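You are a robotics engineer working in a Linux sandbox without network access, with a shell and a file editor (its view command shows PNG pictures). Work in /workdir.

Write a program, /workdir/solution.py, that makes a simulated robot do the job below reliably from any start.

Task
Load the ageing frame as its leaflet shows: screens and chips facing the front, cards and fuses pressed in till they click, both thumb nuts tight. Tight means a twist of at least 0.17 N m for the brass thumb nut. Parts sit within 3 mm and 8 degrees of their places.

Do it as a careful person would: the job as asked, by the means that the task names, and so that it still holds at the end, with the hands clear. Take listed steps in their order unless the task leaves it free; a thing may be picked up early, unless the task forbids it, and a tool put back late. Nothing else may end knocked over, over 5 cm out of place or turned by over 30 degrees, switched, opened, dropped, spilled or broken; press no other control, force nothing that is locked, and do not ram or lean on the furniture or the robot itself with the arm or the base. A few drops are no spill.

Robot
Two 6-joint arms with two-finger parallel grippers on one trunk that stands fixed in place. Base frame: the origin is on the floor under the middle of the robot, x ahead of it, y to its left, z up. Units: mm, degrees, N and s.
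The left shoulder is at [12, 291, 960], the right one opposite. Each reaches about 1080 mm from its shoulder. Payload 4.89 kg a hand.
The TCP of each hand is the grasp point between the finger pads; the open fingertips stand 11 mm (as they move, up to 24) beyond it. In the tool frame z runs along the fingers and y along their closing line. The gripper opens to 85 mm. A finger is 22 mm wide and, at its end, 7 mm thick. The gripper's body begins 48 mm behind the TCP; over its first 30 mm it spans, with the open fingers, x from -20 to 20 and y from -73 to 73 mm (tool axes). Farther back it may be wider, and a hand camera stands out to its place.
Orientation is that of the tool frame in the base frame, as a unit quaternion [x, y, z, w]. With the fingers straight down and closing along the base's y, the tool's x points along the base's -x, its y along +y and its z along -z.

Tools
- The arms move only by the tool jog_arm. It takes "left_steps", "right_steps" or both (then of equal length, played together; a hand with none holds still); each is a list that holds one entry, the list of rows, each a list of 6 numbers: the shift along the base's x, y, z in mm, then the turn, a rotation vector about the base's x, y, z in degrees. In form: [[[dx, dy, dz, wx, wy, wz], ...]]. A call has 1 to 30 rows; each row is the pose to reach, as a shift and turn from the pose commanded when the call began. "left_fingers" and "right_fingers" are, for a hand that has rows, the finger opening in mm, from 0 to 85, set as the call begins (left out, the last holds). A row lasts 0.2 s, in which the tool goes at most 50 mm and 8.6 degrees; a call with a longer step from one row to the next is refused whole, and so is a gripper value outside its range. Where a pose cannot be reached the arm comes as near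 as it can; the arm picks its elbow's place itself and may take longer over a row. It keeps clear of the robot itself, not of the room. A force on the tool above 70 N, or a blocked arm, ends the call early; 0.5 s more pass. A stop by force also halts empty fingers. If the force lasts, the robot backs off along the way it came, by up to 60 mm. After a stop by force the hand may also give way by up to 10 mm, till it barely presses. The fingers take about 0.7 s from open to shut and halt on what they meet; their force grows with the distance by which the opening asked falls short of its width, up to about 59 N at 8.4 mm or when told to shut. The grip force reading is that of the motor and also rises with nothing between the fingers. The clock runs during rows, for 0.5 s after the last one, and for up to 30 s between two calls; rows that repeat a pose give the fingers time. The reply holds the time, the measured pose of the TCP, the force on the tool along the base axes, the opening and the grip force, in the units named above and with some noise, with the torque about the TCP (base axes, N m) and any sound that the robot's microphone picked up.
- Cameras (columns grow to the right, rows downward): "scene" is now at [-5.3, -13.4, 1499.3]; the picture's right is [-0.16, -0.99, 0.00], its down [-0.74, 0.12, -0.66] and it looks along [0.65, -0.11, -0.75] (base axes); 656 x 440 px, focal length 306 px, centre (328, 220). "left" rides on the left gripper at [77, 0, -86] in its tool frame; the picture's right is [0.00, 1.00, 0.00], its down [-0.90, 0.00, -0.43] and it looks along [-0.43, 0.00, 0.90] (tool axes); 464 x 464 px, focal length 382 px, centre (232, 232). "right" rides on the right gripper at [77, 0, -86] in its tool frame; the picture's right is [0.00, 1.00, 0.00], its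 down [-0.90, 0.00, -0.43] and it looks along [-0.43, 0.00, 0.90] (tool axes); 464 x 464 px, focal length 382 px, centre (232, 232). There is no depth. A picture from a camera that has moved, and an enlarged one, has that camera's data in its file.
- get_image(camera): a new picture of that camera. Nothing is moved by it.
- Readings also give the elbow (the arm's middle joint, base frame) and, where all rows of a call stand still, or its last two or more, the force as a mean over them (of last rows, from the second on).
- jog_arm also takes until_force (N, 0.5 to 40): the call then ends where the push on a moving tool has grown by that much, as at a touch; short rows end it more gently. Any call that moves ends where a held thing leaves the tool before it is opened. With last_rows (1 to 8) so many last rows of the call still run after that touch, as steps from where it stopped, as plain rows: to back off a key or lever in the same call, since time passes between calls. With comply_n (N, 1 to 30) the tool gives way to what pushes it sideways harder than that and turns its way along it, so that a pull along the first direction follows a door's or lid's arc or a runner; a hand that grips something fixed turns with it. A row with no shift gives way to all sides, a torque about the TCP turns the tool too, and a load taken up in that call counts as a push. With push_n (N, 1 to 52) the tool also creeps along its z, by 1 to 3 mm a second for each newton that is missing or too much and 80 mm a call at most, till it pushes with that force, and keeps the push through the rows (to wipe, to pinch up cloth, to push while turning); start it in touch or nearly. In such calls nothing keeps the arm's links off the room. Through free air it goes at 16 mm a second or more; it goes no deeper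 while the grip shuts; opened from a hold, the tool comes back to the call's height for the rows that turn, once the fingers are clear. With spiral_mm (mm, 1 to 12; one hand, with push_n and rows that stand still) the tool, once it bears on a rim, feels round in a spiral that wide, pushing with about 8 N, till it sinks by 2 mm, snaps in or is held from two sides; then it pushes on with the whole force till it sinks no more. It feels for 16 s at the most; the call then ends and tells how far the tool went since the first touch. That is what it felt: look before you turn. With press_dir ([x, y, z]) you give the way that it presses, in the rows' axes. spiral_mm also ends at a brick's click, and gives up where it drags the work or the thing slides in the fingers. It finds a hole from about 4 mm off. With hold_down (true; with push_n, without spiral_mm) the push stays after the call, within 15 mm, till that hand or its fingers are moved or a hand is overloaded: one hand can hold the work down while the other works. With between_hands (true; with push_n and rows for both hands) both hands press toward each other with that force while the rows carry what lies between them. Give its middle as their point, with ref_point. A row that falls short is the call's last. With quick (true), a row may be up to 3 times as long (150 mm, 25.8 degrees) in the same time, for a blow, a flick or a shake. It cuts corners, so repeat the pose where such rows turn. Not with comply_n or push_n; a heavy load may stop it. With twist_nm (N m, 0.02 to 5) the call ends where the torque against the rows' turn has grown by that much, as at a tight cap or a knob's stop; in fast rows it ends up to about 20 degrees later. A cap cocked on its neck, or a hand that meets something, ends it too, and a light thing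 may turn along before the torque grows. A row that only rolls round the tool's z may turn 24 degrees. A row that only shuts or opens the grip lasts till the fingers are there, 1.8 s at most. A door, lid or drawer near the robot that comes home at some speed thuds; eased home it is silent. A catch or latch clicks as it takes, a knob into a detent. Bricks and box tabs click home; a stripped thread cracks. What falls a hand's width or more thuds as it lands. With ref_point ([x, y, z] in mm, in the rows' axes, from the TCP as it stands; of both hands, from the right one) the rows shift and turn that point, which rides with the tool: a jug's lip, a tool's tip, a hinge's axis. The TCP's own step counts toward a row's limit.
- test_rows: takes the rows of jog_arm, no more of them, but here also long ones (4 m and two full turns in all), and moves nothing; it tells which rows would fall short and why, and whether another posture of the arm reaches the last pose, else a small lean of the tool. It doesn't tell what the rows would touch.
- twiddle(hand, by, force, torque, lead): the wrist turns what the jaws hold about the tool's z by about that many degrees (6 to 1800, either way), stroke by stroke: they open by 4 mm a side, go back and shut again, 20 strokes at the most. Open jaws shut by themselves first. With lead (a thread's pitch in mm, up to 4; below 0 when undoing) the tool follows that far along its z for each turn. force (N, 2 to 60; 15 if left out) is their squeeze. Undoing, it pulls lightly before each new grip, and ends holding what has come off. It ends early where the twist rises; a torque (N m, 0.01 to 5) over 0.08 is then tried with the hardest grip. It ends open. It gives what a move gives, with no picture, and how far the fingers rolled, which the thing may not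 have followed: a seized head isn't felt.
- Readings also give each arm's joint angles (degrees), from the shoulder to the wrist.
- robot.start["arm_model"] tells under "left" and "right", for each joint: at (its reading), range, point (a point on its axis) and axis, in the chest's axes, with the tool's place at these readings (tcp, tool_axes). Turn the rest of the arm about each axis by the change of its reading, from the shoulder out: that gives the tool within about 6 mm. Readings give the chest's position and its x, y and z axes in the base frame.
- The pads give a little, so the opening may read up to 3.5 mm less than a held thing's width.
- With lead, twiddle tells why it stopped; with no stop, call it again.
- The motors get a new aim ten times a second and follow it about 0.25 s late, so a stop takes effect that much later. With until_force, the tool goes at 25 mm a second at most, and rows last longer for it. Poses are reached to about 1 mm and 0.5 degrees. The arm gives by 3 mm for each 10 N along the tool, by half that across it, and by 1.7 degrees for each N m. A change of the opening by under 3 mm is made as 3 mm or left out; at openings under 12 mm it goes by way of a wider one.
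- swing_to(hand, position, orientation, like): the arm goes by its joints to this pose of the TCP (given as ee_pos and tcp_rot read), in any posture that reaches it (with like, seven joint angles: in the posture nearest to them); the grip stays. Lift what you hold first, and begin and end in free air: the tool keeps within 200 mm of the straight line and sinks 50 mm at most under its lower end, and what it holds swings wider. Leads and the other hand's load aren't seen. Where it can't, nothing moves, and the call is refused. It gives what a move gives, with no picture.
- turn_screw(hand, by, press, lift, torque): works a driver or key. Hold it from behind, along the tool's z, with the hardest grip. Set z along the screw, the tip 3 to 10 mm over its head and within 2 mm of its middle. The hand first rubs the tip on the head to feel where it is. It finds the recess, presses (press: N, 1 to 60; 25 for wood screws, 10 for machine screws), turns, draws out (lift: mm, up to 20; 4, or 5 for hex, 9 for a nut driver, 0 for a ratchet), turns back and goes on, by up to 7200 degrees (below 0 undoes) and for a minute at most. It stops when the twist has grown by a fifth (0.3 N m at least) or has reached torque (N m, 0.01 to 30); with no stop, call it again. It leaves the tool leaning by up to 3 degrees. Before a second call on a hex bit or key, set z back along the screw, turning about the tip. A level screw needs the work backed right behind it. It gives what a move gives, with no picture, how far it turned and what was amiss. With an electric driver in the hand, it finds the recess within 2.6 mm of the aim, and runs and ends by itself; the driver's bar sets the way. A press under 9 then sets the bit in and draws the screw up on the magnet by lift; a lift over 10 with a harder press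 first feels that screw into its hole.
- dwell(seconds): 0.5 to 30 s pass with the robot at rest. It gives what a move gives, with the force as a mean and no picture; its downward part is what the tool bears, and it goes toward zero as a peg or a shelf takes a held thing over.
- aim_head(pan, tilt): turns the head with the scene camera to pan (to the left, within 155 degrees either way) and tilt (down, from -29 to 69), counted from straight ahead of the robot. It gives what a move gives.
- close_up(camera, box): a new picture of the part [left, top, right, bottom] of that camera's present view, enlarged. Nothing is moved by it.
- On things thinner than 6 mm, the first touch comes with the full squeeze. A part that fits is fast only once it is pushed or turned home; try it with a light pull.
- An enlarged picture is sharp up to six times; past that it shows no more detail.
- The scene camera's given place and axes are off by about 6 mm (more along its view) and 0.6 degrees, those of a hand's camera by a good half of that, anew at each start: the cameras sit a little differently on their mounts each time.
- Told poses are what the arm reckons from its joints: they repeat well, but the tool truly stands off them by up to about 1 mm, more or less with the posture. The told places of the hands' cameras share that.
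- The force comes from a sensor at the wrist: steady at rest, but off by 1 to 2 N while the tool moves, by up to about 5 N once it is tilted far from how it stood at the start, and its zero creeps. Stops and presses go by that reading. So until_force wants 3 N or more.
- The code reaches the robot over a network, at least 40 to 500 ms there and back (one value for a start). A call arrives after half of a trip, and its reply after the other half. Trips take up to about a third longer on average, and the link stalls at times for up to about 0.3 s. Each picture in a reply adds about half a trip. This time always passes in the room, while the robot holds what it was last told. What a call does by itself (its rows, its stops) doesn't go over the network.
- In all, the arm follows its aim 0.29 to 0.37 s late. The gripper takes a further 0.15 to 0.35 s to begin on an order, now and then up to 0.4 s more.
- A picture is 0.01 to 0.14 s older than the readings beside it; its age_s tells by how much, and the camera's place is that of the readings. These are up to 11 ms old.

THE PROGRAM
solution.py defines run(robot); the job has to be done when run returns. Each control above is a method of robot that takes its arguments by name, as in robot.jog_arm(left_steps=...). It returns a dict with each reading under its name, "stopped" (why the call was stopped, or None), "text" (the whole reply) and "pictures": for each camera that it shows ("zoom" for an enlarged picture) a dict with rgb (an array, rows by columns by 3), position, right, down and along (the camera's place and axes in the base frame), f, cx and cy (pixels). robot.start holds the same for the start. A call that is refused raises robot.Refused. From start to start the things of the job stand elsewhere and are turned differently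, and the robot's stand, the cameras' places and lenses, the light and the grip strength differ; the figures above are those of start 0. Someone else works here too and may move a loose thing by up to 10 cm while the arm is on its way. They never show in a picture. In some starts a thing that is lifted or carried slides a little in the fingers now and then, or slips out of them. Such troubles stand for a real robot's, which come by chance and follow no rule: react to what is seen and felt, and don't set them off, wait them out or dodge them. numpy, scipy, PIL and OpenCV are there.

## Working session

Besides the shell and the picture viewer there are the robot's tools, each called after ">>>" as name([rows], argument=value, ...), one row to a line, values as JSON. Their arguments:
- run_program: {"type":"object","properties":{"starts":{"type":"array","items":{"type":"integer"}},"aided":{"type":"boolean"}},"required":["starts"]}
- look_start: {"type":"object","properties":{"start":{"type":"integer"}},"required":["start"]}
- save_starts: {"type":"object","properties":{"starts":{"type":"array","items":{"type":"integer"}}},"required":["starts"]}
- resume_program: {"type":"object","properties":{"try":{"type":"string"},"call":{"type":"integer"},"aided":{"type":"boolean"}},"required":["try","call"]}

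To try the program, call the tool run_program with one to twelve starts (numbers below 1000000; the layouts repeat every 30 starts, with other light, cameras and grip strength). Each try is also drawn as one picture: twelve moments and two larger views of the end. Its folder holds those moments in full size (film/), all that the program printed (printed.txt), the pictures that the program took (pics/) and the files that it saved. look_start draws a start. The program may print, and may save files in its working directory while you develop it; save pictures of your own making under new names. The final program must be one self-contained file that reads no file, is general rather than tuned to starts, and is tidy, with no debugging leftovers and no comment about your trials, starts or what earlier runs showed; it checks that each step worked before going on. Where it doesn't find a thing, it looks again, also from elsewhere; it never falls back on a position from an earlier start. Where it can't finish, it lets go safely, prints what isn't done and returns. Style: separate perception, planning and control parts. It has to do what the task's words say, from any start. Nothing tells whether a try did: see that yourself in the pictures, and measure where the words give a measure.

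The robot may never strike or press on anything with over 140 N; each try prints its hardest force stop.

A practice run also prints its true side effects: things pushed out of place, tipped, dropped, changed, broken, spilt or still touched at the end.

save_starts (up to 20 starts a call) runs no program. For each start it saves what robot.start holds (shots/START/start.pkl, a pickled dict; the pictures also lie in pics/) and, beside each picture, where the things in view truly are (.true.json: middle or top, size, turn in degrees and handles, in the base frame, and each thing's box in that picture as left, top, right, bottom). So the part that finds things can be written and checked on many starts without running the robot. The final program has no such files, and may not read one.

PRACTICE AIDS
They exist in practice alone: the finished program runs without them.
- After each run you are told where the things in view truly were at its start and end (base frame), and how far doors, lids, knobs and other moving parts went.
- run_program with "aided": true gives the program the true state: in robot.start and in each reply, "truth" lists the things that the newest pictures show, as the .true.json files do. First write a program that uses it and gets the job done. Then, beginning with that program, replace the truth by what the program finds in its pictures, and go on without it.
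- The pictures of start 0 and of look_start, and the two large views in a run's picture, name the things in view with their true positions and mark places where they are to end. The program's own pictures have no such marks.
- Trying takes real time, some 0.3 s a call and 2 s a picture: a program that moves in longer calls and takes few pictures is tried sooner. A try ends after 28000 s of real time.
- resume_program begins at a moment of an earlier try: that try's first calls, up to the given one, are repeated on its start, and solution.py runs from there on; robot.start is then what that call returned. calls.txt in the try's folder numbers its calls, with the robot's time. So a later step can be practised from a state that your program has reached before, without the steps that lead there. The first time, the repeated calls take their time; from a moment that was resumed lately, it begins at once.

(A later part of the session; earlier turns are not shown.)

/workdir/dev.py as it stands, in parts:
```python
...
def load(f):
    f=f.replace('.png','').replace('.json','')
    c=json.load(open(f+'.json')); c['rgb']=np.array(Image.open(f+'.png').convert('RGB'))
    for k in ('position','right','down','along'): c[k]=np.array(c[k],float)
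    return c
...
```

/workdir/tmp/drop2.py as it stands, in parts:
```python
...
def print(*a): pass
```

View /workdir/runs/038_start27/film.png

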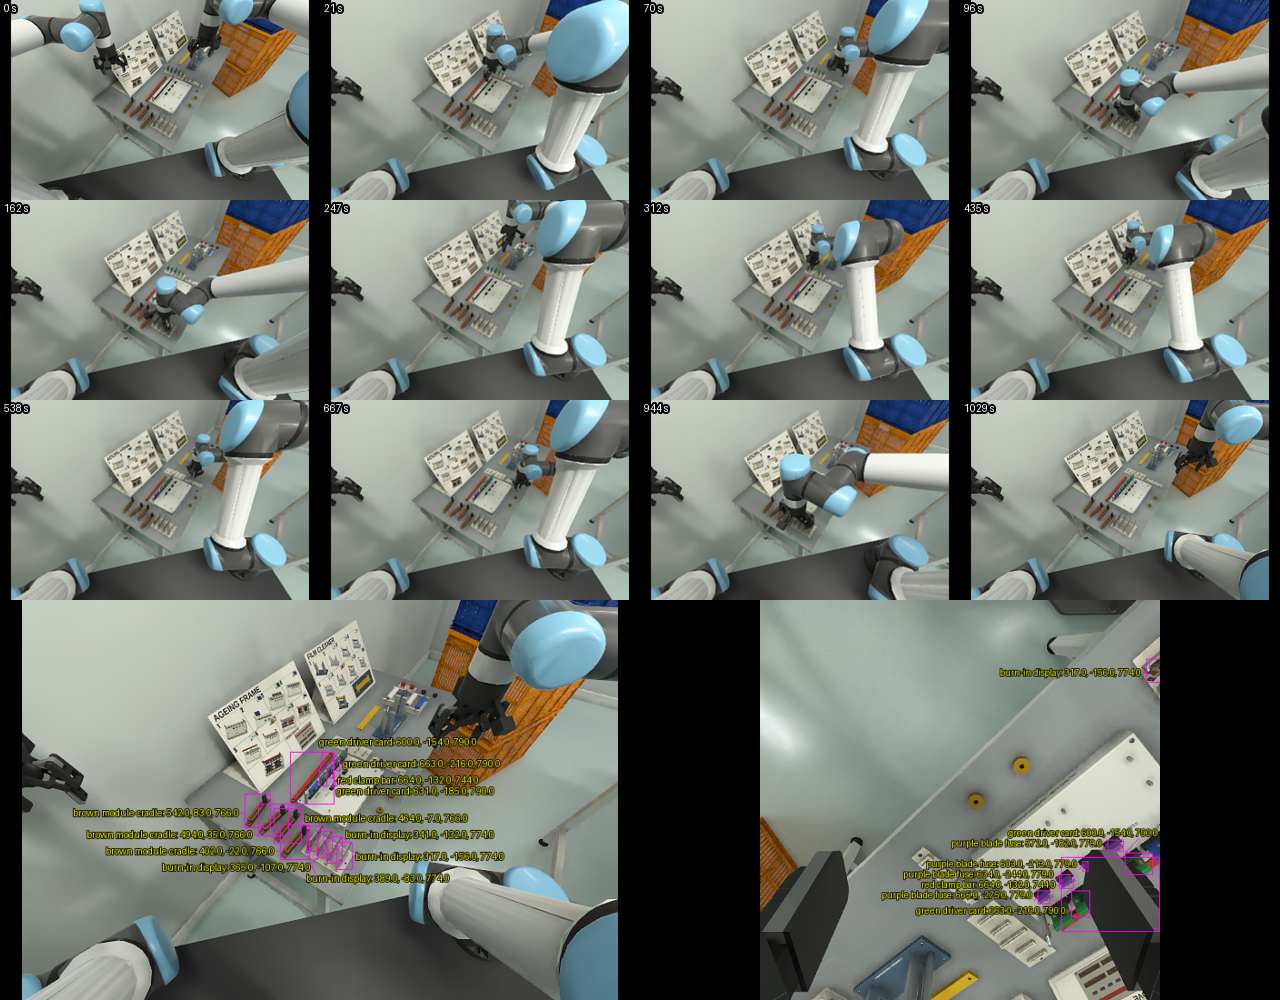

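```bash
cd /workdir; cat src/57_planner.py | grep -v "#dev"
```

```text
class Move:
    """One part's trip in one hand: to its seat, or, where seat is None, to a rest on the way.

    After a makeshift move it is open how the part will come to lie.
    """

    def __init__(self, thing, arm, grip, target, seat, cost, makeshift=False):
        self.thing, self.arm, self.grip, self.target, self.seat, self.cost = thing, arm, grip, target, seat, cost
        self.makeshift = makeshift


class Planner:
    """Chooses the arm, the grip and the rests for a part. Of the arms it needs only their kinematic chains."""

    RELAY_COST, SECOND_ARM_COST, FAILURE_COST, MAKESHIFT_COST = 6.0, 4.0, 4.0, 36.0

    def __init__(self, bench, arms):
        self.bench, self.arms = bench, arms

    def obstacles(self, thing):
        """What the hand has to stay clear of when it handles a part."""
        solids = self.bench.obstacles([thing], unknown=True)
        if not thing.cramped:
            return solids
        return [inset(solid, 2.0) if solid[:, 2].max() > thing.middle[2] and is_near(solid, thing) else solid
                for solid in solids]

    def holding_cost(self, arm, grip, pose, obstacles):
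        """How awkward it is to hold a part at a pose with a grip; infinite where it is out of reach or too tight."""
        tool = raised(pose @ grip.pose, 0.5 * grip.by_touch)
        lean = 180.0 - tilt_of(tool)
        if lean > 62 or abs(tool[2, 1]) > 0.6:
            return np.inf
        hand = hand_solids(grip.opening)
        if clearance(carried(tool, finger_solids(grip.width) + hand), obstacles, 1.0) < 0.3:
            return np.inf
        way = [solid for height in (3, 15, 35) for solid in carried(over(tool, height), hand)]
        gap = clearance(way, obstacles, 3.0)
        joints = arm.chain.solve(tool) if gap > 0.5 else None
        if joints is None or arm.chain.solve(raised(tool, 35), relaxed=True) is None:
            return np.inf
        if clearance(arm.chain.solids(joints), obstacles, 5.0) < 5.0:
            return np.inf
        camera_low = max(-tool[2, 0], 0.0)
        return lean / 12 + 3 * camera_low + (3.0 - gap) + max(0.0, 25 - joints[2]) / 12 + abs(joints[5]) / 400

    def seating_cost(self, arm, grip, seat, pose, obstacles):
        """The same at a seat. A hard push wants the tool upright, and any seat a firm grip."""
        cost = self.holding_cost(arm, grip, pose, obstacles) + 20 * (grip not in GRIPS[seat.kind])
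        return cost + seat.clicks * (180.0 - tilt_of(pose @ grip.pose)) / 3

    def holds(self, thing, improvised=()):
        """Each arm with each grip, and what that choice costs by itself."""
        grips = GRIPS[thing.kind] + FALLEN_GRIPS[thing.kind] * thing.lies + list(improvised)
        return [(arm, grip, grip.cost + k * self.SECOND_ARM_COST + self.FAILURE_COST * thing.failed.count(grip))
                for k, arm in enumerate(self.arms) for grip in grips]

    def direct_move(self, things, seat):
        """The cheapest way to bring one of these parts to a seat in one go, or None."""
        best, least = None, np.inf
        for thing in things:
            obstacles = self.obstacles(thing)
            for arm, grip, cost in self.holds(thing):
                cost += len(thing.failed)
                if cost + (180.0 - tilt_of(thing.pose @ grip.pose)) / 12 >= least:
                    continue
                cost += self.holding_cost(arm, grip, thing.pose, obstacles)
                for target in seat.poses(self.bench.frame) if cost < least else ():
                    total = cost + self.seating_cost(arm, grip, seat, target, obstacles)
                    if total < least:
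                        best, least = Move(thing, arm, grip, target, seat, total), total
        return best

    def open_spots(self, thing):
        """Places where a part can be laid down with room all round: on the frame, or else on the bench."""
        bench, size = self.bench, np.ptp(np.concatenate(thing.kind.bulk), axis=0).max()
        spots = ([bench.frame @ shift(x, -45) for x in (60, -60, 0)]
                 + [bench.ground @ shift(x, -145) for x in (90, 30, -30, -90)]
                 + [bench.ground @ shift(x, y) for x, y in ((-210, 70), (-210, 130), (60, 145), (-60, 145), (0, 145))])
        room = block(0, 0, size + 31, min(size + 17, 90), (0, 9))
        parts = [solid for other in bench.things if other is not thing for solid in other.solids()]
        return [spot for spot in spots if clearance([carry(spot, room)], parts) > 0][:3]

    def rests(self, thing):
        """Poses in which a part can be put down, to be taken again another way."""
        bench, kind = self.bench, thing.kind
        holders = [pose for held, pose in bench.holders if held is kind or kind in CARDS and held is PATTERN_CARD]
        if kind is FUSE and bench.fuse_rack is not None:
            holders = [bench.fuse_rack @ shift(0, y, FUSE_IN_HOLDER) for y in FUSE_HOLDERS]
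        stances = [np.eye(4)] + [DISPLAY_ON_SIDE] * (kind is DISPLAY and thing.lies)
        in_holders = [holder @ turn(Z * spin) @ stance for holder in holders for spin in FACES for stance in stances]
        in_open = []
        if kind in (CRADLE, BAR, NUT):
            in_open += [bench.ground @ shift(x, y) @ turn(Z * yaw)
                        for x, y in ((0, -140), (-90, -140), (90, -140), (-210, 70), (-210, 130), (0, 145))
                        for yaw in (0, 90, 180, -90)]
        if kind is FUSE:
            in_open += [spot @ turn(Z * yaw) @ kind.lying(True) @ turn(Z * spin)
                        for spot, yaw, spin in itertools.product(self.open_spots(thing), (0, 45, -45), FACES)]
        elif thing.lies and kind is not BAR:
            in_open += [spot @ turn(Z * yaw) @ kind.lying(thing.pose[2, 1] > 0)
                        for spot, yaw in itertools.product(self.open_spots(thing), range(0, 360, 45))]
        others = [solid for other in bench.things if other is not thing for solid in other.solids()]
        fixed = self.obstacles(thing)
        in_open = [pose for pose in in_open if clearance(carried(raised(pose, 1.0), kind.bulk), fixed, 1.0) > 0.5]
        return [pose for pose in in_holders + in_open if clearance(carried(pose, kind.bulk), others, 5.0) >= 5.0]

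    def relayed_move(self, thing, seat, improvised=()):
        """The first move of the cheapest way to a seat by one or two rests, or None."""
        obstacles, holds = self.obstacles(thing), self.holds(thing, improvised)
        seats = seat.poses(self.bench.frame)
        poses = [thing.pose] + self.rests(thing)
        costs = np.array([[self.holding_cost(arm, grip, pose, obstacles) for arm, grip, _ in holds] for pose in poses]
                         + [[self.seating_cost(arm, grip, seat, pose, obstacles) for arm, grip, _ in holds]
                            for pose in seats])
        legs = costs[:, None] + costs[None] + [cost for _, _, cost in holds]
        to_go = legs.min(2)[:, -len(seats):].min(1)
        to_go = np.minimum(to_go, (legs.min(2) + to_go + self.RELAY_COST).min(1))
        totals = (legs[0] + to_go[:, None] + self.RELAY_COST + len(thing.failed))[1:-len(seats)]
        if not totals.size or totals.min() == np.inf:
            return None
        rest, hold = np.unravel_index(totals.argmin(), totals.shape)
        return Move(thing, *holds[hold][:2], poses[1 + rest], None, totals.min())

    def makeshift_move(self, thing, improvised):
        """A move that lifts a part out of a tight spot or an odd attitude, in any grip that holds.

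        It lays the part down in the open, as flat as it can.
        """
        bench, kind = self.bench, thing.kind
        obstacles = self.obstacles(thing)
        offers = [(arm, grip, cost) for arm, grip, cost in self.holds(thing, improvised) if grip not in thing.failed]
        options = []
        for arm, grip, cost in offers:
            cost += self.holding_cost(arm, grip, thing.pose, obstacles) / 4
            for tip in [0 * Y] + either_way(25 * Y, 50 * Y, 33 * X) if cost < np.inf else ():
                pose = thing.pose @ grip.pose @ turn(tip) @ inverse(grip.pose)
                slant = 1 - abs(pose[2, 2 if kind in (BAR, NUT) else 1])
                options.append((cost + 12 * slant + length(tip) / 25, arm, grip, pose))
        for cost, arm, grip, pose in sorted(options, key=lambda option: option[0])[:60]:
            fingers = carried(grip.pose, finger_solids(grip.opening))
            lowest = np.concatenate(carried(pose, kind.bulk + fingers))[:, 2].min()
            middle = np.concatenate(carried(pose, kind.bulk)).mean(0)
            for spot, yaw in itertools.product(self.open_spots(thing), (0, 60, -60, 120, -120)):
                target = spot @ placed(0.5 * Z, yaw - yaw_of(spot)) @ shift(*-middle[:2], -lowest) @ pose
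                if (clearance(carried(target, kind.bulk), obstacles, 1.0) > 0.3
                        and self.holding_cost(arm, grip, target, obstacles) < np.inf):
                    return Move(thing, arm, grip, target, None, cost, makeshift=True)
        return None

    def improvised_move(self, thing, seat):
        """A move for a part that the usual grips don't suit, or None."""
        improvised = pinches(thing, self.obstacles(thing))
        relayed = None if thing.kind is FUSE else self.relayed_move(thing, seat, improvised)
        return relayed or self.makeshift_move(thing, improvised)

    def best_move(self, things, seat):
        best = self.direct_move(things, seat)
        if best is None or best.cost > 2 * self.RELAY_COST + 4:
            moves = [best] + [self.relayed_move(thing, seat) for thing in things]
            best = min((move for move in moves if move), key=lambda move: move.cost, default=None)
        studied = [thing for thing in things if not thing.doubtful]
        if best is None or best.cost > self.MAKESHIFT_COST and seat.kind is FUSE:
            moves = (self.improvised_move(thing, seat) for thing in studied)
            best = next((move for move in moves if move), best)
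        if best is None and not all(thing.cramped for thing in studied):
            for thing in studied:
                thing.cramped = True
            return self.best_move(studied, seat)
        return best

    def plan(self, seat):
        """The next move toward filling a seat, or None. A part that has fallen comes first, as it may be in the way."""
        things, space = self.bench.loose(seat.kind), carried(seat.poses(self.bench.frame)[0], seat.kind.bulk)
        things = [thing for thing in things if clearance(thing.solids(), space, 1.0) < 0] or things
        fallen = [thing for thing in things if len(thing.failed) < 3 and (
            thing.lies and seat.kind is not FUSE or clearance(thing.solids(), [self.bench.over_frame], 1.0) < 0)]
        return fallen and self.best_move(fallen, seat) or self.best_move(things, seat)

    def is_free(self, arm, pose, opening):
        """Whether a hand can stand at a pose with room to spare."""
        joints = arm.chain.solve(pose, relaxed=True)
        return joints is not None and clearance(carried(pose, hand_solids(opening)) + arm.chain.solids(joints),
                                                self.bench.obstacles(unknown=True), 8.0) >= 8.0

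    def sighting(self, arm, tool, kind):
        """Pose near a grip, and opening, from which the hand's camera sees the part well."""
        back = 190 if kind is BAR else 55
        aside = shift(*carry(self.bench.frame, -45 * Y) - self.bench.frame[:3, 3]) if kind is DISPLAY else np.eye(4)
        for distance, rise in ((back, 0), (back, 20), (55, 20), (45, 40), (20, 60), (0, 60), (0, 90)):
            pose = aside @ raised(hover_pose(tool, distance), rise)
            if self.is_free(arm, pose, WIDE_OPEN):
                return pose, WIDE_OPEN
        return over(tool, 35), None

    def lookouts(self, point, distance, spins, camera_seats):
        """Arms and poses from which a hand's camera looks at a point, the handiest first."""
        for arm, lean, spin in itertools.product(self.arms, (0, 15, 30), spins):
            pose = viewpoint(arm.chain, camera_seats[arm], point, yaw_of(self.bench.frame) + spin, lean, distance)
            if self.is_free(arm, pose, WIDE_OPEN):
                yield arm, pose

    def press_grip(self, arm, thing, top):
        """The handiest way to set the shut fingers on a part's top, or None."""
        obstacles = self.obstacles(thing)
        grips = [Grip((0, 0, 0), spin, lean, -11 * np.sin(np.radians(abs(lean))), 0, 0)
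                 for spin in FACES + EDGES for lean in LEANS[:5]]
        costs = [self.holding_cost(arm, grip, top, obstacles) for grip in grips]
        return grips[int(np.argmin(costs))] if min(costs) < np.inf else None
```

```bash
cd /workdir; cat src/20_kit.py | grep -v "#dev"; cat off.py
```

```text
# ======================================================================================================
# The kit and the gripper
# ======================================================================================================
# A part's origin is the middle of its underside as it stands in the frame: x to the right, y to the back.
# The frame's origin is the middle of its top face.

BENCH_HEIGHT = 740.0
FRAME_HEIGHT = 28.0
FRAME_HALF = (146.0, 93.0)
CARD_ROW, FUSE_ROW = 63.3, 23.2
PATTERN_COLUMN = -87.75
CHANNEL_COLUMNS = (-31.8, 12.2, 56.2, 100.2)
SOCKET_HEIGHT = 7.0
STUD_COLUMNS = (-133.0, 133.0)
STUD_SHOULDER, STUD_TOP, THREAD_PITCH = 42.0, 61.0, 1.0
CRADLE_PLACES = ((68.0, -21.0), (-68.0, -21.0), (68.0, -69.0), (-68.0, -69.0))
PEG_OFFSET, PEG_HEIGHT = 54.0, 8.0
CRADLE_SLOT_X, CRADLE_SLOT_FLOOR, CRADLE_TOP = -8.0, 6.0, 16.0
RACK_FLOOR = 4.0

SOCKETS = ([block(PATTERN_COLUMN, CARD_ROW, 59.6, 9.0, (0, SOCKET_HEIGHT))]
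           + [block(x, CARD_ROW, 41.4, 9.0, (0, SOCKET_HEIGHT)) for x in CHANNEL_COLUMNS]
           + [block(x, FUSE_ROW, 24.0, 11.5, (0, SOCKET_HEIGHT)) for x in CHANNEL_COLUMNS])
STUDS = ([block(x, CARD_ROW, 12, 12, (0, STUD_SHOULDER)) for x in STUD_COLUMNS]
         + [block(x, CARD_ROW, 6, 6, (0, STUD_TOP)) for x in STUD_COLUMNS])
PEGS = [block(x + side * PEG_OFFSET, y, 6, 6, (0, PEG_HEIGHT)) for x, y in CRADLE_PLACES for side in (-1, 1)]
FRAME_BODY = block(0, 0, 2 * FRAME_HALF[0], 2 * FRAME_HALF[1], (-FRAME_HEIGHT, 0))

FUSE_HOLDERS, FUSE_IN_HOLDER = (-51.0, -17.0, 17.0, 51.0), 4.7
FUSE_RACK_TOP = block(0, 0, 29.4, 139.4, (RACK_FLOOR - 0.5, RACK_FLOOR))
FUSE_RACK_HOLDERS = [block(0, y, 24, 11.5, (0, 11.7)) for y in FUSE_HOLDERS]
FUSE_RACK_SCREWS = [cylinder(0, y, 3.6, (RACK_FLOOR, RACK_FLOOR + 1), 10) for y in (-64, 64)]
FUSE_RACK = ([block(0, 0, 30, 140, (0, RACK_FLOOR))] + FUSE_RACK_HOLDERS
             + [block(0, y, 6, 6, (0, RACK_FLOOR + 1.5)) for y in (-64, 64)])
LEAFLET_WIDTH, LEAFLET_LEAN = 420.0, 28.0
LEAFLET = [carry(turn(X * -LEAFLET_LEAN), block(0, 17, LEAFLET_WIDTH + 8, 40, (0, 305))),
           block(0, 100, LEAFLET_WIDTH + 8, 200, (0, 3))]


class Kind:
    """A kind of part.

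    coloured holds its solids in the cue's colour, of which the first few (badge) show nothing else; plain holds
    its other solids. front and back hold light and dark patches on those faces. Turned half round its twin axis,
    it looks nearly the same.
    """

    def __init__(self, name, cue, count, coloured, plain=(), badge=None, bulk=None, period=360.0, twin_axis=None,
                 front=None, back=None):
        self.name, self.cue, self.count, self.period = name, cue, count, period
        self.coloured, self.plain, self.front, self.back = list(coloured), list(plain), front or {}, back or {}
        self.badge = self.coloured[:badge]
        self.bulk = bulk or self.coloured + self.plain
        self.spots = np.concatenate([filling(solid) for solid in self.badge])
        self.middle = (self.spots.min(0) + self.spots.max(0)) / 2
        self.height = float(np.concatenate(self.bulk)[:, 2].max())
        self.twin = None if twin_axis is None else shift(*self.middle) @ turn(180 * twin_axis) @ shift(*-self.middle)
        self.skins = ({cue: skin(self.coloured, 50), "dark": skin(self.plain[:1], 80)} if front
                      else {cue: skin(self.coloured, 110)})
        points, areas = self.skins[cue]
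        self.centre = np.average(points, axis=0, weights=np.linalg.norm(areas, axis=1))
        self.size = float(np.sqrt(np.linalg.norm(areas, axis=1).sum() / 2))
        self.span = float(np.linalg.norm(np.concatenate(self.bulk) - self.centre, axis=1).max())

    def lying(self, on_front):
        """Its pose when it lies on its front or its back, round the origin."""
        attitude = turn(X * (90.0 if on_front else -90.0))
        points = carry(attitude, np.concatenate(self.bulk))
        return shift(*-(points.min(0) + points.max(0))[:2] / 2, -points[:, 2].min()) @ attitude

    def model(self, eye):
        """What an eye at this point of the part's frame can make out, by cue."""
        patches = {} if abs(eye[1]) < 0.2 * length(eye) else self.front if eye[1] < 0 else self.back
        return {self.cue: self.coloured, **patches}


def card_kind(name, cue, count, width):
    """A card has a thick head; its board shows its colour above the contacts and to either side of them."""
    head = block(0, 0, width, 7.8, (33.8, 44))
    board = [block(0, 0, width, 1.8, (7, 34.5))]
    board += [block(side * (width / 2 - 1), 0, 2, 1.8, (0, 8)) for side in (-1, 1)]
    return Kind(name, cue, count, [chamfered(head, 0.7)] + board, badge=1, period=180.0, twin_axis=Z,
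                bulk=[head, block(0, 0, width, 1.8, (0, 34))])


PATTERN_CARD = card_kind("blue pattern card", "blue", 1, 52.0)
DRIVER_CARD = card_kind("green driver card", "green", 4, 34.0)
CARD_CHIP = block(0, 0, 11, 1.8, (15, 25))
FUSE_BODY = block(0, 0, 19, 5.2, (6.9, 19.1))
FUSE_BLADES = [block(x, 0, 5.2, 0.8, (0, 6.9)) for x in (-4.6, 4.6)]
FUSE = Kind("fuse", "purple", 4, [chamfered(FUSE_BODY, 0.45)], FUSE_BLADES, bulk=[FUSE_BODY] + FUSE_BLADES,
            period=180.0, twin_axis=Y)
BAR = Kind("clamp bar", "red", 1, [block(0, 0, 286, 16, (0, 8))], period=180.0, twin_axis=X)
NUT = Kind("thumb nut", "brass", 2, [cylinder(0, 0, 11.9, (4, 14), 14)], bulk=[block(0, 0, 22, 22, (0, 14))],
           period=360.0 / 14, twin_axis=X)
CRADLE = Kind("cradle", "brown", 4, [block(0, 0, 122, 20, (0, 5)), box((-46, 30), (-10, 10), (4, CRADLE_TOP))],
              [box((33, 47), (-10, -2.5), (5, 52))], twin_axis=Z)
GLASS, PULL_TAB = block(0, 0, 65.6, 2.3, (0, 48.5)), box((-32.8, -20.7), (-1.3, -1.1), (48, 60))
FLEX_TAIL = box((32.8, 50.5), (-1, 1), (14, 43))
DISPLAY = Kind("display", "red", 4, [PULL_TAB], [GLASS, FLEX_TAIL], bulk=[GLASS, PULL_TAB, FLEX_TAIL],
               front={"dark": [box((-33, 32.4), (-1.2, -1.1), (0.7, 48))]},
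               back={"dark": [box((-32.5, 32.3), (1.1, 1.2), (0.4, 48.2))],
                     "light": [box((-18.6, -8.4), (1.1, 1.2), (21.8, 32)), box((6.4, 32.3), (1.1, 1.2), (21.5, 45.5))]})
KINDS = (PATTERN_CARD, DRIVER_CARD, FUSE, BAR, NUT, CRADLE, DISPLAY)
CARDS = (PATTERN_CARD, DRIVER_CARD)
DISPLAY_ON_SIDE = shift(30, 0, 32.8) @ turn(Y * -90.0)

# The piece of rack that a card or a display stands in, in the part's frame.
HOLDERS = {PATTERN_CARD: [block(0, 0, 64, 36, (-RACK_FLOOR, 0)), block(0, 0, 60, 9, (0, 8))],
           DRIVER_CARD: [block(0, 0, 64, 36, (-RACK_FLOOR, 0)), block(0, 0, 42, 9, (0, 8))],
           DISPLAY: [block(0, 0, 80, 34, (-RACK_FLOOR, 0)), block(0, 0, 76, 10, (0, 10))]}
HOLDER_DEPTHS = {PATTERN_CARD: 8.0, DRIVER_CARD: 8.0, DISPLAY: 10.0, FUSE: 6.6}


class Seat:
    """A part's place in the frame. entry is how far above it the part first meets its socket or pin."""

    def __init__(self, name, kind, place, entry):
        self.name, self.kind, self.place, self.entry = name, kind, shift(*place), entry
        self.clicks = kind is FUSE or kind in CARDS
        self.thing, self.moves, self.mishaps = None, 0, 0

    def poses(self, frame):
        spins = {FUSE: (0, 180), BAR: (0, 180), NUT: range(0, 360, 45)}.get(self.kind, (0,))
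        return [frame @ self.place @ turn(Z * spin) for spin in spins]


def leaflet_steps():
    """The seats, in the leaflet's order."""
    channels = list(enumerate(CHANNEL_COLUMNS, 1))
    places = list(enumerate(CRADLE_PLACES, 1))
    return ([Seat("pattern card", PATTERN_CARD, (PATTERN_COLUMN, CARD_ROW, 0), SOCKET_HEIGHT)]
            + [Seat(f"driver card {k}", DRIVER_CARD, (x, CARD_ROW, 0), SOCKET_HEIGHT) for k, x in channels]
            + [Seat(f"fuse {k}", FUSE, (x, FUSE_ROW, 0.4), SOCKET_HEIGHT - 0.4) for k, x in channels]
            + [Seat("clamp bar", BAR, (0, CARD_ROW, 44.5), 16.0)]
            + [Seat(f"thumb nut {k}", NUT, (x, CARD_ROW, 53.0), 10.0) for k, x in enumerate(STUD_COLUMNS, 1)]
            + [Seat(f"cradle {k}", CRADLE, (x, y, 0), PEG_HEIGHT) for k, (x, y) in places]
            + [Seat(f"display {k}", DISPLAY, (x + CRADLE_SLOT_X, y, CRADLE_SLOT_FLOOR), CRADLE_TOP - CRADLE_SLOT_FLOOR)
               for k, (x, y) in places])


FINGERS_DOWN = turn(Y * 180.0)
WIDE_OPEN = 85.0


def tip_reach(opening):
    """How far the fingertips stand beyond the TCP."""
    return float(np.interp(opening, (0, 20, 30, 40, 50, 60, 72, 85), (24, 24, 23.4, 22.5, 21.1, 19, 15.7, 11)))


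def finger_solids(opening):
    tip, inner = tip_reach(opening), opening / 2
    return [box((-half, half), (side * (inner + near), side * (inner + far)), (tip - back, tip - front))
            for side in (-1, 1)
            for half, near, far, front, back in ((11, 0, 7.5, 0, 38), (7.5, 7, 14, 5, 40), (14, 0, 31, 38, 56))]


def hand_solids(opening):
    """Boxes round the fingers, their links, the gripper's body, its camera and the wrist, in the tool's frame."""
    tip = tip_reach(opening)
    links = min(opening / 2 + 46, 76)
    return finger_solids(opening) + [
        block(0, 0, 39, 2 * links, (tip - 74, tip - 54)), block(0, 0, 39, 2 * max(links, 66), (-100, tip - 74)),
        block(0, 0, 78, 78, (-200, -82)), block(0, 0, 100, 100, (-300, -200)),
        box((-58, -30), (-20, 20), (-108, -68)), box((36, 102), (-15, 15), (-125, -82))]
"""exec(open('off.py').read()): the program's names plus replay helpers."""
import sys; sys.path.insert(0,'/workdir')
import build,replay,dev
exec(build.source()); DEV['echo']=True
Logged=lambda r,*a:r
VIEWS={}
_look=Camera.look
def _spy(self,*a,**k):
    v=_look(self,*a,**k); VIEWS[self.link.robot.dev.get('n')]=v; DEV['n']=self.link.robot.dev.get('n'); return v
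Camera.look=_spy
class Still:
    """A robot that stands at one call of a logged try."""
    def __init__(s,run): s.R=replay.replies(run); s.by={n:(name,kw,r) for n,name,kw,r in s.R}; s.start=replay.full(s.R[0][3]); s.dev={}
def view_at(still,job,n,cam,parts=1):
    for k in sorted(still.by):
        if k<=n: job.link.readings.update(still.by[k][2])
    ps=[replay.picture(list(still.by[k][2]['pictures'].values())[0]) for k in range(n-parts+1,n+1)]
    return View(stitched(ps) if parts>1 else ps[0],cam.mount,[s for a in job.arms for s in a.solids()])
def station_of(run):
    """The station after its set-up in a logged try, and that try's calls."""
    e=DEV['echo']; DEV['echo']=False
    job=Job(replay.Replay(run)); job.station.set_up(); job.station.survey(); DEV['echo']=e
    return job.station, Still(run)
def seen(st,S,n,cam='right',parts=1):
    return view_at(S,st,n,st.scene if cam=='scene' else [c for c in st.cameras.values() if c.name==cam][0],parts)
def at(st,six): return st.bench.frame@nudge(np.array(six,float))
def dry(st,verbose=True):
    """Plans the whole job on the bench as known, as if every move worked."""
    import time,copy
    out=[]
    for seat in leaflet_steps():
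        for _ in range(5):
            t=time.time(); m=st.planner.plan(seat); t=time.time()-t
            if m is None: print('  NONE',seat.name,[st.bench.local(x.middle).round() for x in st.bench.loose(seat.kind)]); break
            if verbose or not m.seat or m.cost>6: print(' ',seat.name,'seat' if m.seat else ('rest',show(st,m.target).round()),m.arm.side,_fmt(m.grip.label),round(m.cost,1),'from',st.bench.local(m.thing.middle).round(),f'{t:.1f}s')
            m.thing.pose=m.target
            if m.seat: m.thing.fitted=True; break
def job_at(run,n):
    """The job with the state dumped at or before call n of a logged try, and that try's calls."""
    S=Still(run); job=Job(S); load_state(job,run,n)
    for k in sorted(S.by):
        if k<=n: job.station.link.readings.update(S.by[k][2])
    return job,job.station,S
def held_cases(pattern='*'):
    import glob,pickle
    kinds={k.name:k for k in KINDS}
    for f in sorted(glob.glob(f'/workdir/tmp/held_{pattern}.pkl')):
        for c in pickle.load(open(f,'rb')):
            c['kind']=kinds[c['kind']]; yield c
def views_of(c): return [View(replay.picture(p),m,bl,bi) for p,m,bl,bi in c['views']]
def crop(v,solids_list,points,size=400,cue=None):
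    px=v.project(points); mid=(px.min(0)+px.max(0))/2; half=max(np.ptp(px,axis=0).max()*.65,30); k=size/(2*half)
    src=np.clip(v.rgb*min(3,150/np.percentile(v.rgb,70)),0,255) if cue is None else np.dstack([np.clip(cue*255,0,255)]*3)
    M=np.array([[k,0,size/2-k*mid[0]],[0,k,size/2-k*mid[1]]])
    im=cv2.warpAffine(src.astype(np.uint8),M,(size,size),flags=cv2.INTER_CUBIC)
    for solids,col in solids_list:
        for s in solids:
            cv2.polylines(im,[np.round((np.clip(v.hull(s)[1],-3000,3000)*k+M[:,2])*16).astype(np.int32)],True,col,1,cv2.LINE_AA,4)
    return im
def drop_cases(runs='026',kind=None):
    import glob,pickle
    kinds={k.name:k for k in KINDS}
    for r in runs.split(','):
        for f in sorted(glob.glob(f'/workdir/runs/{r}_start*/cases.pkl')):
            run=f.split('/')[-2].replace('_start',':')
            for c in pickle.load(open(f,'rb')):
                if kind is None or any(k in c['kind'] for k in kind.split(',')):
                    c['kind']=kinds[c['kind']]; c['run']=run; yield c
def drop_views(c):
    job,st,S=job_at(c['run'],c['state']); V=[]
    for n,cam in c['views']:
        v=seen(st,S,n,cam); b=st.arms[cam=='left'].bias; v.told=b@v.told; v.pose=b@v.pose; V.append(v)
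    return job,st,S,V
def grid(ims,cols,name='tmp/a.png'):
    from PIL import Image
    ims=list(ims); ims+=[ims[0]*0]*(-len(ims)%cols)
    Image.fromarray(np.vstack([np.hstack(ims[k:k+cols]) for k in range(0,len(ims),cols)])).save(name)
def label(im,text):
    cv2.putText(im,text,(3,13),cv2.FONT_HERSHEY_SIMPLEX,.45,(255,255,0),1,cv2.LINE_AA); return im
```

```bash
cd /workdir; ls shots | tr '\n' ' '; ls shots/0 shots/0/pics; python3 - <<'E'
import json,glob
f=glob.glob('/workdir/shots/0/**/*scene*.true.json',recursive=True)[0]
d=json.load(open(f)); 
for t in (d if isinstance(d,list) else d.get('things',d)): print(str(t)[:200])
E
cat src/45_bench.py | grep -v "#dev"
```

```text
0 1 10 11 12 13 14 15 16 17 18 19 2 20 21 3 4 5 6 7 8 9 shots/0:
pics
start.pkl

shots/0/pics:
000_left.json
000_left.png
000_left.true.json
000_right.json
000_right.png
000_right.true.json
000_scene.json
000_scene.png
000_scene.true.json
{'name': 'brown module cradle', 'centre': [517.0, -243.0, 766.0], 'size': [122.0, 20.0, 52.0], 'yaw': 160.0, 'tilt': 0, 'foot_top_z': [740.0, 792.0], 'box': [364, 232, 375, 266]}
{'name': 'burn-in display', 'centre': [423.0, -120.0, 774.0], 'size': [84.0, 60.0, 2.0], 'yaw': -45.0, 'tilt': 90, 'foot_top_z': [744.0, 804.0], 'box': [327, 262, 345, 290]}
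{'name': 'brown module cradle', 'centre': [563.0, 57.0, 766.0], 'size': [122.0, 20.0, 52.0], 'yaw': -47.0, 'tilt': 0, 'foot_top_z': [740.0, 792.0], 'box': [253, 230, 286, 264]}
{'name': 'burn-in display', 'centre': [447.0, -96.0, 774.0], 'size': [84.0, 60.0, 2.0], 'yaw': -45.0, 'tilt': 90, 'foot_top_z': [744.0, 804.0], 'box': [317, 256, 335, 284]}
{'name': 'brown module cradle', 'centre': [671.0, 185.0, 766.0], 'size': [122.0, 20.0, 52.0], 'yaw': 90.0, 'tilt': 0, 'foot_top_z': [740.0, 792.0], 'box': [208, 216, 248, 233]}
{'name': 'burn-in display', 'centre': [471.0, -72.0, 774.0], 'size': [84.0, 60.0, 2.0], 'yaw': -45.0, 'tilt': 90, 'foot_top_z': [744.0, 804.0], 'box': [307, 250, 325, 277]}
{'name': 'brown module cradle', 'centre': [643.0, 98.0, 766.0], 'size': [122.0, 20.0, 52.0], 'yaw': -47.0, 'tilt': 0, 'foot_top_z': [740.0, 792.0], 'box': [239, 212, 272, 245]}
{'name': 'burn-in display', 'centre': [495.0, -48.0, 774.0], 'size': [84.0, 60.0, 2.0], 'yaw': -45.0, 'tilt': 90, 'foot_top_z': [744.0, 804.0], 'box': [297, 244, 316, 271]}
{'name': 'red clamp bar', 'centre': [767.0, -87.0, 744.0], 'size': [286.0, 16.0, 8.0], 'yaw': -46.0, 'tilt': 0, 'foot_top_z': [740.0, 748.0], 'box': [280, 174, 334, 223]}
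{'name': 'purple blade fuse', 'centre': [693.0, -394.0, 743.0], 'size': [19.0, 5.0, 19.0], 'yaw': 154.0, 'tilt': 90, 'foot_top_z': [740.0, 745.0]}
{'name': 'green driver card', 'centre': [848.0, -323.0, 766.0], 'size': [34.0, 8.0, 44.0], 'yaw': -45.0, 'tilt': 3, 'foot_top_z': [744.0, 788.0], 'box': [365, 164, 372, 176]}
{'name': 'purple blade fuse', 'centre': [779.0, -467.0, 743.0], 'size': [19.0, 5.0, 19.0], 'yaw': -172.0, 'tilt': 90, 'foot_top_z': [740.0, 745.0]}
{'name': 'green driver card', 'centre': [872.0, -299.0, 766.0], 'size': [34.0, 8.0, 44.0], 'yaw': -45.0, 'tilt': 3, 'foot_top_z': [744.0, 788.0], 'box': [358, 161, 365, 172]}
{'name': 'purple blade fuse', 'centre': [757.0, -383.0, 747.0], 'size': [19.0, 5.0, 19.0], 'yaw': -42.0, 'tilt': 90, 'foot_top_z': [744.0, 749.0]}
{'name': 'green driver card', 'centre': [920.0, -251.0, 766.0], 'size': [34.0, 8.0, 44.0], 'yaw': -45.0, 'tilt': 3, 'foot_top_z': [744.0, 788.0], 'box': [343, 154, 349, 166]}
{'name': 'purple blade fuse', 'centre': [800.0, -353.0, 755.0], 'size': [19.0, 5.0, 19.0], 'yaw': -45.0, 'tilt': 0, 'foot_top_z': [745.0, 764.0]}
class Thing:
    """One part, where it was last seen. views are close pictures of it there; failed lists grips that went wrong.

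    A doubtful part has to be looked at from several sides before it is taken. At a cramped one the fingers may
    brush what stands round it.
    """

    def __init__(self, kind, pose, score=1.0):
        self.kind, self.pose, self.score = kind, pose, score
        self.fitted = self.cramped = False
        self.doubtful = self.lies
        self.views = []
        self.failed = []

    @property
    def middle(self):
        return carry(self.pose, self.kind.middle)

    @property
    def lies(self):
        return tilt_of(self.pose) > 30

    def solids(self):
        return carried(self.pose, self.kind.bulk)


def surroundings(thing, margin):
    """Points that span a part with a margin round it."""
    points = np.concatenate(thing.solids())
    return np.concatenate([points + margin * step for step in (X, -X, Y, -Y)])


SETTLING_ANGLES = {FUSE: 8.0, DISPLAY: 4.0, BAR: 15.0, CRADLE: 5.0, NUT: 12.0}


class Bench:
    """What is known of the bench: the frame, the racks, the leaflet and the parts.

    ROOM is the bench's top and the wall behind it. AREA is where parts are looked for, round the frame. The hands
    stay clear of the kit that stands to its right, and of the bench's back as long as the leaflet's place isn't known.
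    """

    AREA = np.array([(-430, -240, 0), (390, -240, 0), (390, 440, 0), (-430, 440, 0)], float)
    NEIGHBOUR = [box((330, 900), (-35, 440), (0, 25)), box((340, 900), (-22, 40), (0, 175)),
                 box((520, 900), (-260, 440), (0, 175)), box((280, 900), (190, 440), (0, 300))]
    BACK = [box((-260, 280), (180, 440), (0, 300))]
    ROOM = [block(0, 0, 3000, 3000, (-40, 0)), box((-1500, 1500), (440, 540), (0, 1500))]

    def __init__(self, frame):
        self.frame = frame
        self.things, self.lost, self.holders = [], [], []
        self.fuse_rack = self.leaflet = None
        self.last_loss = None
        self.decoys = []
        self.surveyed = False

    @property
    def ground(self):
        """The frame's pose, let down onto the bench."""
        return self.frame @ shift(z=-FRAME_HEIGHT)

    @property
    def height(self):
        return self.frame[2, 3] - FRAME_HEIGHT

    @property
    def over_frame(self):
        """A box round the space on the frame."""
        return carry(self.frame, block(0, 0, 2 * FRAME_HALF[0], 2 * FRAME_HALF[1], (0, 70)))

    def local(self, point):
        return carry(inverse(self.frame), point)

    def racks(self):
        solids = [solid for kind, pose in self.holders for solid in carried(pose, HOLDERS[kind])]
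        return solids + ([] if self.fuse_rack is None else carried(self.fuse_rack, FUSE_RACK))

    def obstacles(self, but=(), unknown=False):
        """Boxes round everything but these things; with unknown, also round the places to stay out of."""
        solids = carried(self.ground, self.ROOM) + carried(self.frame, [FRAME_BODY] + SOCKETS + STUDS + PEGS)
        solids += self.racks()
        if self.leaflet is not None:
            solids += carried(self.leaflet, LEAFLET)
        if unknown:
            solids += carried(self.ground, self.NEIGHBOUR + (self.BACK if self.leaflet is None else []))
        return solids + [solid for thing in self.things if thing not in but for solid in thing.solids()]

    def support(self, point):
        """Height of the bench, the frame or the rack's plate under a point."""
        plates = [carry(pose, HOLDERS[kind][0]) for kind, pose in self.holders] + [carry(self.frame, FRAME_BODY)]
        if self.fuse_rack is not None:
            plates.append(carry(self.fuse_rack, FUSE_RACK[0]))
        middles, axes, halves = box_frames(plates)
        under = np.all(np.abs(np.einsum("nkc,nc->nk", axes, point - middles))[:, :2] < halves[:, :2], 1)
        return float(np.max((middles + halves)[under, 2], initial=self.height))

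    def is_work_area(self, view, point):
        """Whether a point lies on the kit's part of the bench, and isn't seen as a picture on the leaflet."""
        place = self.local(point)[:2]
        hiding = carried(self.ground, self.BACK) if self.leaflet is None else carried(self.leaflet, LEAFLET[:1])
        return (np.all((place > self.AREA[0, :2]) & (place < self.AREA[2, :2]))
                and not blocked(view.eye, point[None], hiding + carried(self.ground, self.NEIGHBOUR[:2]))[0])

    def stances(self, kind, point):
        """Ways in which a part may rest near a point, as poses over the surface that bears it."""
        square = turn(Z * yaw_of(self.frame))
        if kind in HOLDERS:
            return [square @ shift(z=RACK_FLOOR)]
        if kind is NUT:
            return [np.eye(4)]
        step = {BAR: 2.0, CRADLE: 6.0, FUSE: 12.0}[kind]
        spins = [square @ turn(Z * yaw) for yaw in np.arange(0, kind.period, step)]
        if kind is not FUSE:
            return spins
        lying = [spin @ shift(z=2.6) @ turn(X * 90.0) for spin in spins]
        at_holder = self.fuse_rack is None or any(
            length((carry(self.fuse_rack, (0, y, 0)) - point)[:2]) < 12 for y in FUSE_HOLDERS)
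        return lying + ([square @ shift(z=FUSE_IN_HOLDER)] if at_holder else [])

    def settled(self, kind, pose, thing=None):
        """A part's pose, set square on what bears it if it nearly rests so and has room; else just not sunk in."""
        def has_room(candidate, least):
            return clearance(carried(candidate, kind.bulk), self.obstacles([thing])) > least

        axis = int(np.argmax(np.abs(pose[2, :3])))
        level = Rotation.align_vectors([Z], [pose[:3, axis] * np.sign(pose[2, axis])])[0].as_rotvec(degrees=True)
        middle = carry(pose, kind.bulk[0].mean(0))
        square = shift(*middle) @ turn(level) @ shift(*-middle) @ pose
        rise = self.support(middle) - np.concatenate(carried(square, kind.bulk))[:, 2].min()
        if (length(level) < SETTLING_ANGLES.get(kind, 0) and abs(rise) < (1.5 if kind is FUSE else 2.5)
                and not stands_in_holder(kind, pose) and (kind is FUSE or has_room(raised(square, rise + 1), -1))):
            return raised(square, rise)
        sunk = max(self.support(corner) - corner[2] for corner in carry(pose, kind.bulk[0]))
        pose = raised(pose, sunk) if 0 < sunk < 5.0 else pose
        lifted = [raised(pose, rise) for rise in np.arange(0, 2.6, 0.5) if kind is not FUSE and tilt_of(pose) > 30]
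        return next((candidate for candidate in lifted if has_room(candidate, -0.5)), pose)

    def loose(self, kind):
        return [thing for thing in self.things if thing.kind is kind and not thing.fitted]

    def of_colour(self, cue, but=None):
        """The solids of the known parts that have a cue's colour."""
        return [solid for thing in self.things if thing.kind.cue == cue and thing is not but
                for solid in carried(thing.pose, thing.kind.coloured)]

    def missing(self):
        return [kind for kind in KINDS if sum(thing.kind is kind for thing in self.things) < kind.count]

    def lose(self, thing):
        """Gives up a part that isn't where it was, but keeps that place in mind."""
        self.things.remove(thing)
        self.lost.append(Thing(thing.kind, thing.pose))
        self.last_loss, self.decoys, self.surveyed = thing.middle, [], False

    def dismiss(self, thing):
        """Forgets what only looked like a part."""
        self.things.remove(thing)
        self.decoys.append((thing.kind, thing.middle))
        self.surveyed = False

    def forget(self, kind):
        """Forgets all about the loose parts of a kind, so that they are looked for afresh."""
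        self.things = [thing for thing in self.things if thing.fitted or thing.kind is not kind]
        self.decoys = []

    def is_decoy(self, thing):
        return any(kind is thing.kind and length(spot - thing.middle) < 15 for kind, spot in self.decoys)

    def update(self, view, kinds=KINDS):
        """Takes in what a picture shows of the loose parts: drops those that are gone, and adds new ones.

        A part that turns up after a loss may have fallen, so it is doubtful; so is a card whose chip doesn't show.
        """
        for kind in kinds:
            for thing in self.loose(kind):
                in_sight, shown = colour_shown(view, kind, thing.pose, self.obstacles([thing]))
                if in_sight > 0.3 and shown < 0.4:
                    self.lose(thing)
            missing = kind.count - sum(thing.kind is kind for thing in self.things)
            if missing <= 0:
                continue
            found = []
            for rough, score in find_parts(view, kind, self):
                fit = resting_pose([view], kind, rough, self.obstacles())
                pose = self.settled(kind, fit.pose) if fit.support > 0.3 else rough
                found.append(Thing(kind, pose, score + fit.support))
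            found = [thing for thing in found if thing.score > 1.1 and not self.is_decoy(thing)]
            for thing in sorted(found, key=lambda each: -each.score)[:missing]:
                thing.doubtful |= (self.last_loss is not None
                                   or kind in CARDS and facing(view, kind, thing.pose, self.obstacles()) < 0.05)
                self.things.append(thing)
                self.note_holder(thing)

    def note_holder(self, thing):
        """Notes the piece of rack that a card or a display stands in."""
        on_rack_floor = abs(thing.pose[2, 3] - self.height - RACK_FLOOR) < 2.0
        if thing.kind in HOLDERS and on_rack_floor and not thing.doubtful and not thing.lies:
            pose = placed(thing.pose[:3, 3], yaw_of(self.frame))
            self.holders = [each for each in self.holders if length(each[1][:3, 3] - pose[:3, 3]) > 15]
            self.holders.append((thing.kind, pose))
```

>>> save_starts(starts=[22,23,24,25,26,27,28,29])

```text
shots/22: start.pkl, pics/000_scene.true.json, pics/000_right.true.json, pics/000_left.true.json
shots/23: start.pkl, pics/000_scene.true.json, pics/000_right.true.json, pics/000_left.true.json
shots/24: start.pkl, pics/000_scene.true.json, pics/000_right.true.json, pics/000_left.true.json
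shots/25: start.pkl, pics/000_scene.true.json, pics/000_right.true.json, pics/000_left.true.json
shots/26: start.pkl, pics/000_scene.true.json, pics/000_right.true.json, pics/000_left.true.json
shots/27: start.pkl, pics/000_scene.true.json, pics/000_right.true.json, pics/000_left.true.json
shots/28: start.pkl, pics/000_scene.true.json, pics/000_right.true.json, pics/000_left.true.json
shots/29: start.pkl, pics/000_scene.true.json, pics/000_right.true.json, pics/000_left.true.json
```

```bash
cd /workdir; cat > tmp/t50.py <<'E'
import json,glob,numpy as np
U=np.array([.70711,-.70711]); V=np.array([.70711,.70711])
rows={}
for s in range(30):
    T=[]
    for c in ('scene','left','right'):
        d=json.load(open(f'/workdir/shots/{s}/pics/000_{c}.true.json')); d=d if isinstance(d,list) else d['things']
        for t in d:
            if not any(t['name']==o['name'] and t['centre']==o['centre'] for o in T): T.append(t)
    ds=[t for t in T if 'display' in t['name']]
    d0=min(ds,key=lambda t:t['centre'][0])['centre'][:2]
    org=np.array(d0)+np.array([683.6,-185.4])-np.array([423,-120])
    def loc(t):
        p=np.array(t['centre'][:2])-org; return round(p@U),round(p@V),round((t['yaw']+45+180)%360-180)
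    b=[loc(t) for t in T if 'bar' in t['name']][0]; y=(b[2]+90)%180-90
    gap=b[1]-8-93-143*abs(np.sin(np.radians(y)))
    print(s,len(ds),'org',round(org@U),round(org@V),'bar',b[:2],y,'min gap',round(gap),'| cradles',[loc(t) for t in T if 'cradle' in t['name']])
E
python3 tmp/t50.py
```

```text
0 4 org 614 352 bar (-11, 129) -1 min gap 26 | cradles [(-77, -159, -155), (-257, 86, -2), (-271, 253, 135), (-229, 172, -2)]
1 4 org 614 402 bar (1, 129) -1 min gap 26 | cradles [(-234, 75, 12), (-279, 261, 175), (-231, 133, -2), (-182, 176, -2)]
2 4 org 664 402 bar (13, 138) 4 min gap 27 | cradles [(-252, 22, 8), (-245, 78, 0), (-216, 159, -174), (-276, 266, -136)]
3 4 org 614 352 bar (-40, 167) 4 min gap 56 | cradles [(-241, 25, -180), (-237, 85, -177), (-309, -99, 81), (-272, 168, -13)]
4 4 org 564 302 bar (11, 167) 0 min gap 66 | cradles [(-308, -35, -88), (-234, 88, 16), (-85, 112, -2), (-277, 206, 43)]
5 4 org 614 252 bar (19, 178) 6 min gap 62 | cradles [(-245, 35, 5), (-223, 81, -1), (-252, 138, 6), (-291, 257, -97)]
6 4 org 564 352 bar (-15, 140) 3 min gap 32 | cradles [(-215, 32, 0), (-257, 77, -4), (-241, 131, -6), (-291, 287, -101)]
7 4 org 564 352 bar (-15, 171) 4 min gap 60 | cradles [(-236, 13, 1), (-251, 61, 1), (-252, 124, -15), (-264, 226, 64)]
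8 4 org 564 452 bar (-2, 131) 3 min gap 23 | cradles [(-237, 30, 9), (-262, 83, -6), (-250, 143, -5), (-258, 277, 147)]
9 4 org 664 402 bar (-34, 152) 3 min gap 44 | cradles [(-208, 16, 18), (-243, 88, 0), (-260, 130, -180), (-170, 198, 3)]
10 4 org 614 402 bar (1, 172) 3 min gap 64 | cradles [(-322, 21, -101), (-47, 119, 8), (-223, 122, 4), (-245, 181, 9)]
11 4 org 665 302 bar (-5, 148) -11 min gap 20 | cradles [(-259, 32, 5), (-250, 76, -2), (-235, 119, 3), (-281, 178, 20)]
12 4 org 614 352 bar (0, 141) -8 min gap 20 | cradles [(-247, 33, -4), (-258, 78, -4), (-219, 132, 4), (-264, 277, 77)]
13 4 org 614 402 bar (20, 131) -5 min gap 18 | cradles [(-261, 18, 8), (-257, 113, -31), (-225, 341, -86), (-288, 267, 103)]
14 4 org 565 402 bar (-7, 159) -3 min gap 51 | cradles [(-256, 25, -6), (-235, 74, -8), (-238, 145, 1), (-244, 192, -170)]
15 4 org 564 352 bar (28, 177) -3 min gap 69 | cradles [(-224, 32, 1), (-243, 76, -1), (-264, 139, 3), (-284, 292, 122)]
16 4 org 564 452 bar (-1, 170) 1 min gap 67 | cradles [(-246, 18, 5), (-249, 66, -7), (-279, 136, 178), (-257, 195, -1)]
17 4 org 565 402 bar (16, 145) 1 min gap 42 | cradles [(-220, 37, -1), (-257, 89, 1), (-208, 141, -15), (-272, 315, 87)]
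18 4 org 665 352 bar (-18, 158) -2 min gap 52 | cradles [(-257, 25, 9), (-243, 76, -1), (-242, 125, 9), (-288, 232, -116)]
19 4 org 564 452 bar (17, 142) -2 min gap 36 | cradles [(-242, 26, 2), (-233, 68, -4), (-258, 140, 12), (-113, 187, 177)]
20 4 org 564 352 bar (1, 151) 13 min gap 18 | cradles [(-234, 20, -6), (-250, 74, 1), (-224, 117, 2), (-287, 262, -84)]
21 4 org 665 452 bar (12, 138) -3 min gap 30 | cradles [(-250, 35, -2), (-243, 86, -1), (-231, 133, 3), (-243, 176, -2)]
22 4 org 564 352 bar (15, 134) 5 min gap 21 | cradles [(-35, 191, 177), (-224, 35, -171), (-256, 85, 5), (-212, 152, -17)]
23 4 org 564 352 bar (91, 199) 3 min gap 91 | cradles [(-280, 27, -179), (-206, 189, 4), (-253, 105, -160), (-278, 260, 144)]
24 4 org 564 352 bar (-116, 131) 2 min gap 25 | cradles [(-216, 8, 12), (-235, 79, -1), (-66, -140, -6), (-298, 265, 89)]
25 4 org 564 452 bar (6, 162) 0 min gap 61 | cradles [(-320, -79, -84), (-230, 35, -19), (-258, 120, -16), (-221, 180, 0)]
26 4 org 614 402 bar (10, 125) 0 min gap 24 | cradles [(-262, 22, -17), (-258, 83, -4), (-255, 136, 3), (-250, 201, -12)]
27 4 org 565 252 bar (-2, 124) 2 min gap 18 | cradles [(-265, 17, -2), (-232, 71, 1), (-240, 122, -6), (-240, 190, 8)]
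28 4 org 565 252 bar (16, 155) 4 min gap 44 | cradles [(-199, 38, -132), (-59, -155, 19), (-239, 132, -4), (-265, 228, -2)]
29 4 org 614 252 bar (2, 143) -2 min gap 37 | cradles [(-255, 22, 9), (-266, 98, 0), (-40, 193, -179), (-252, 181, 6)]
```

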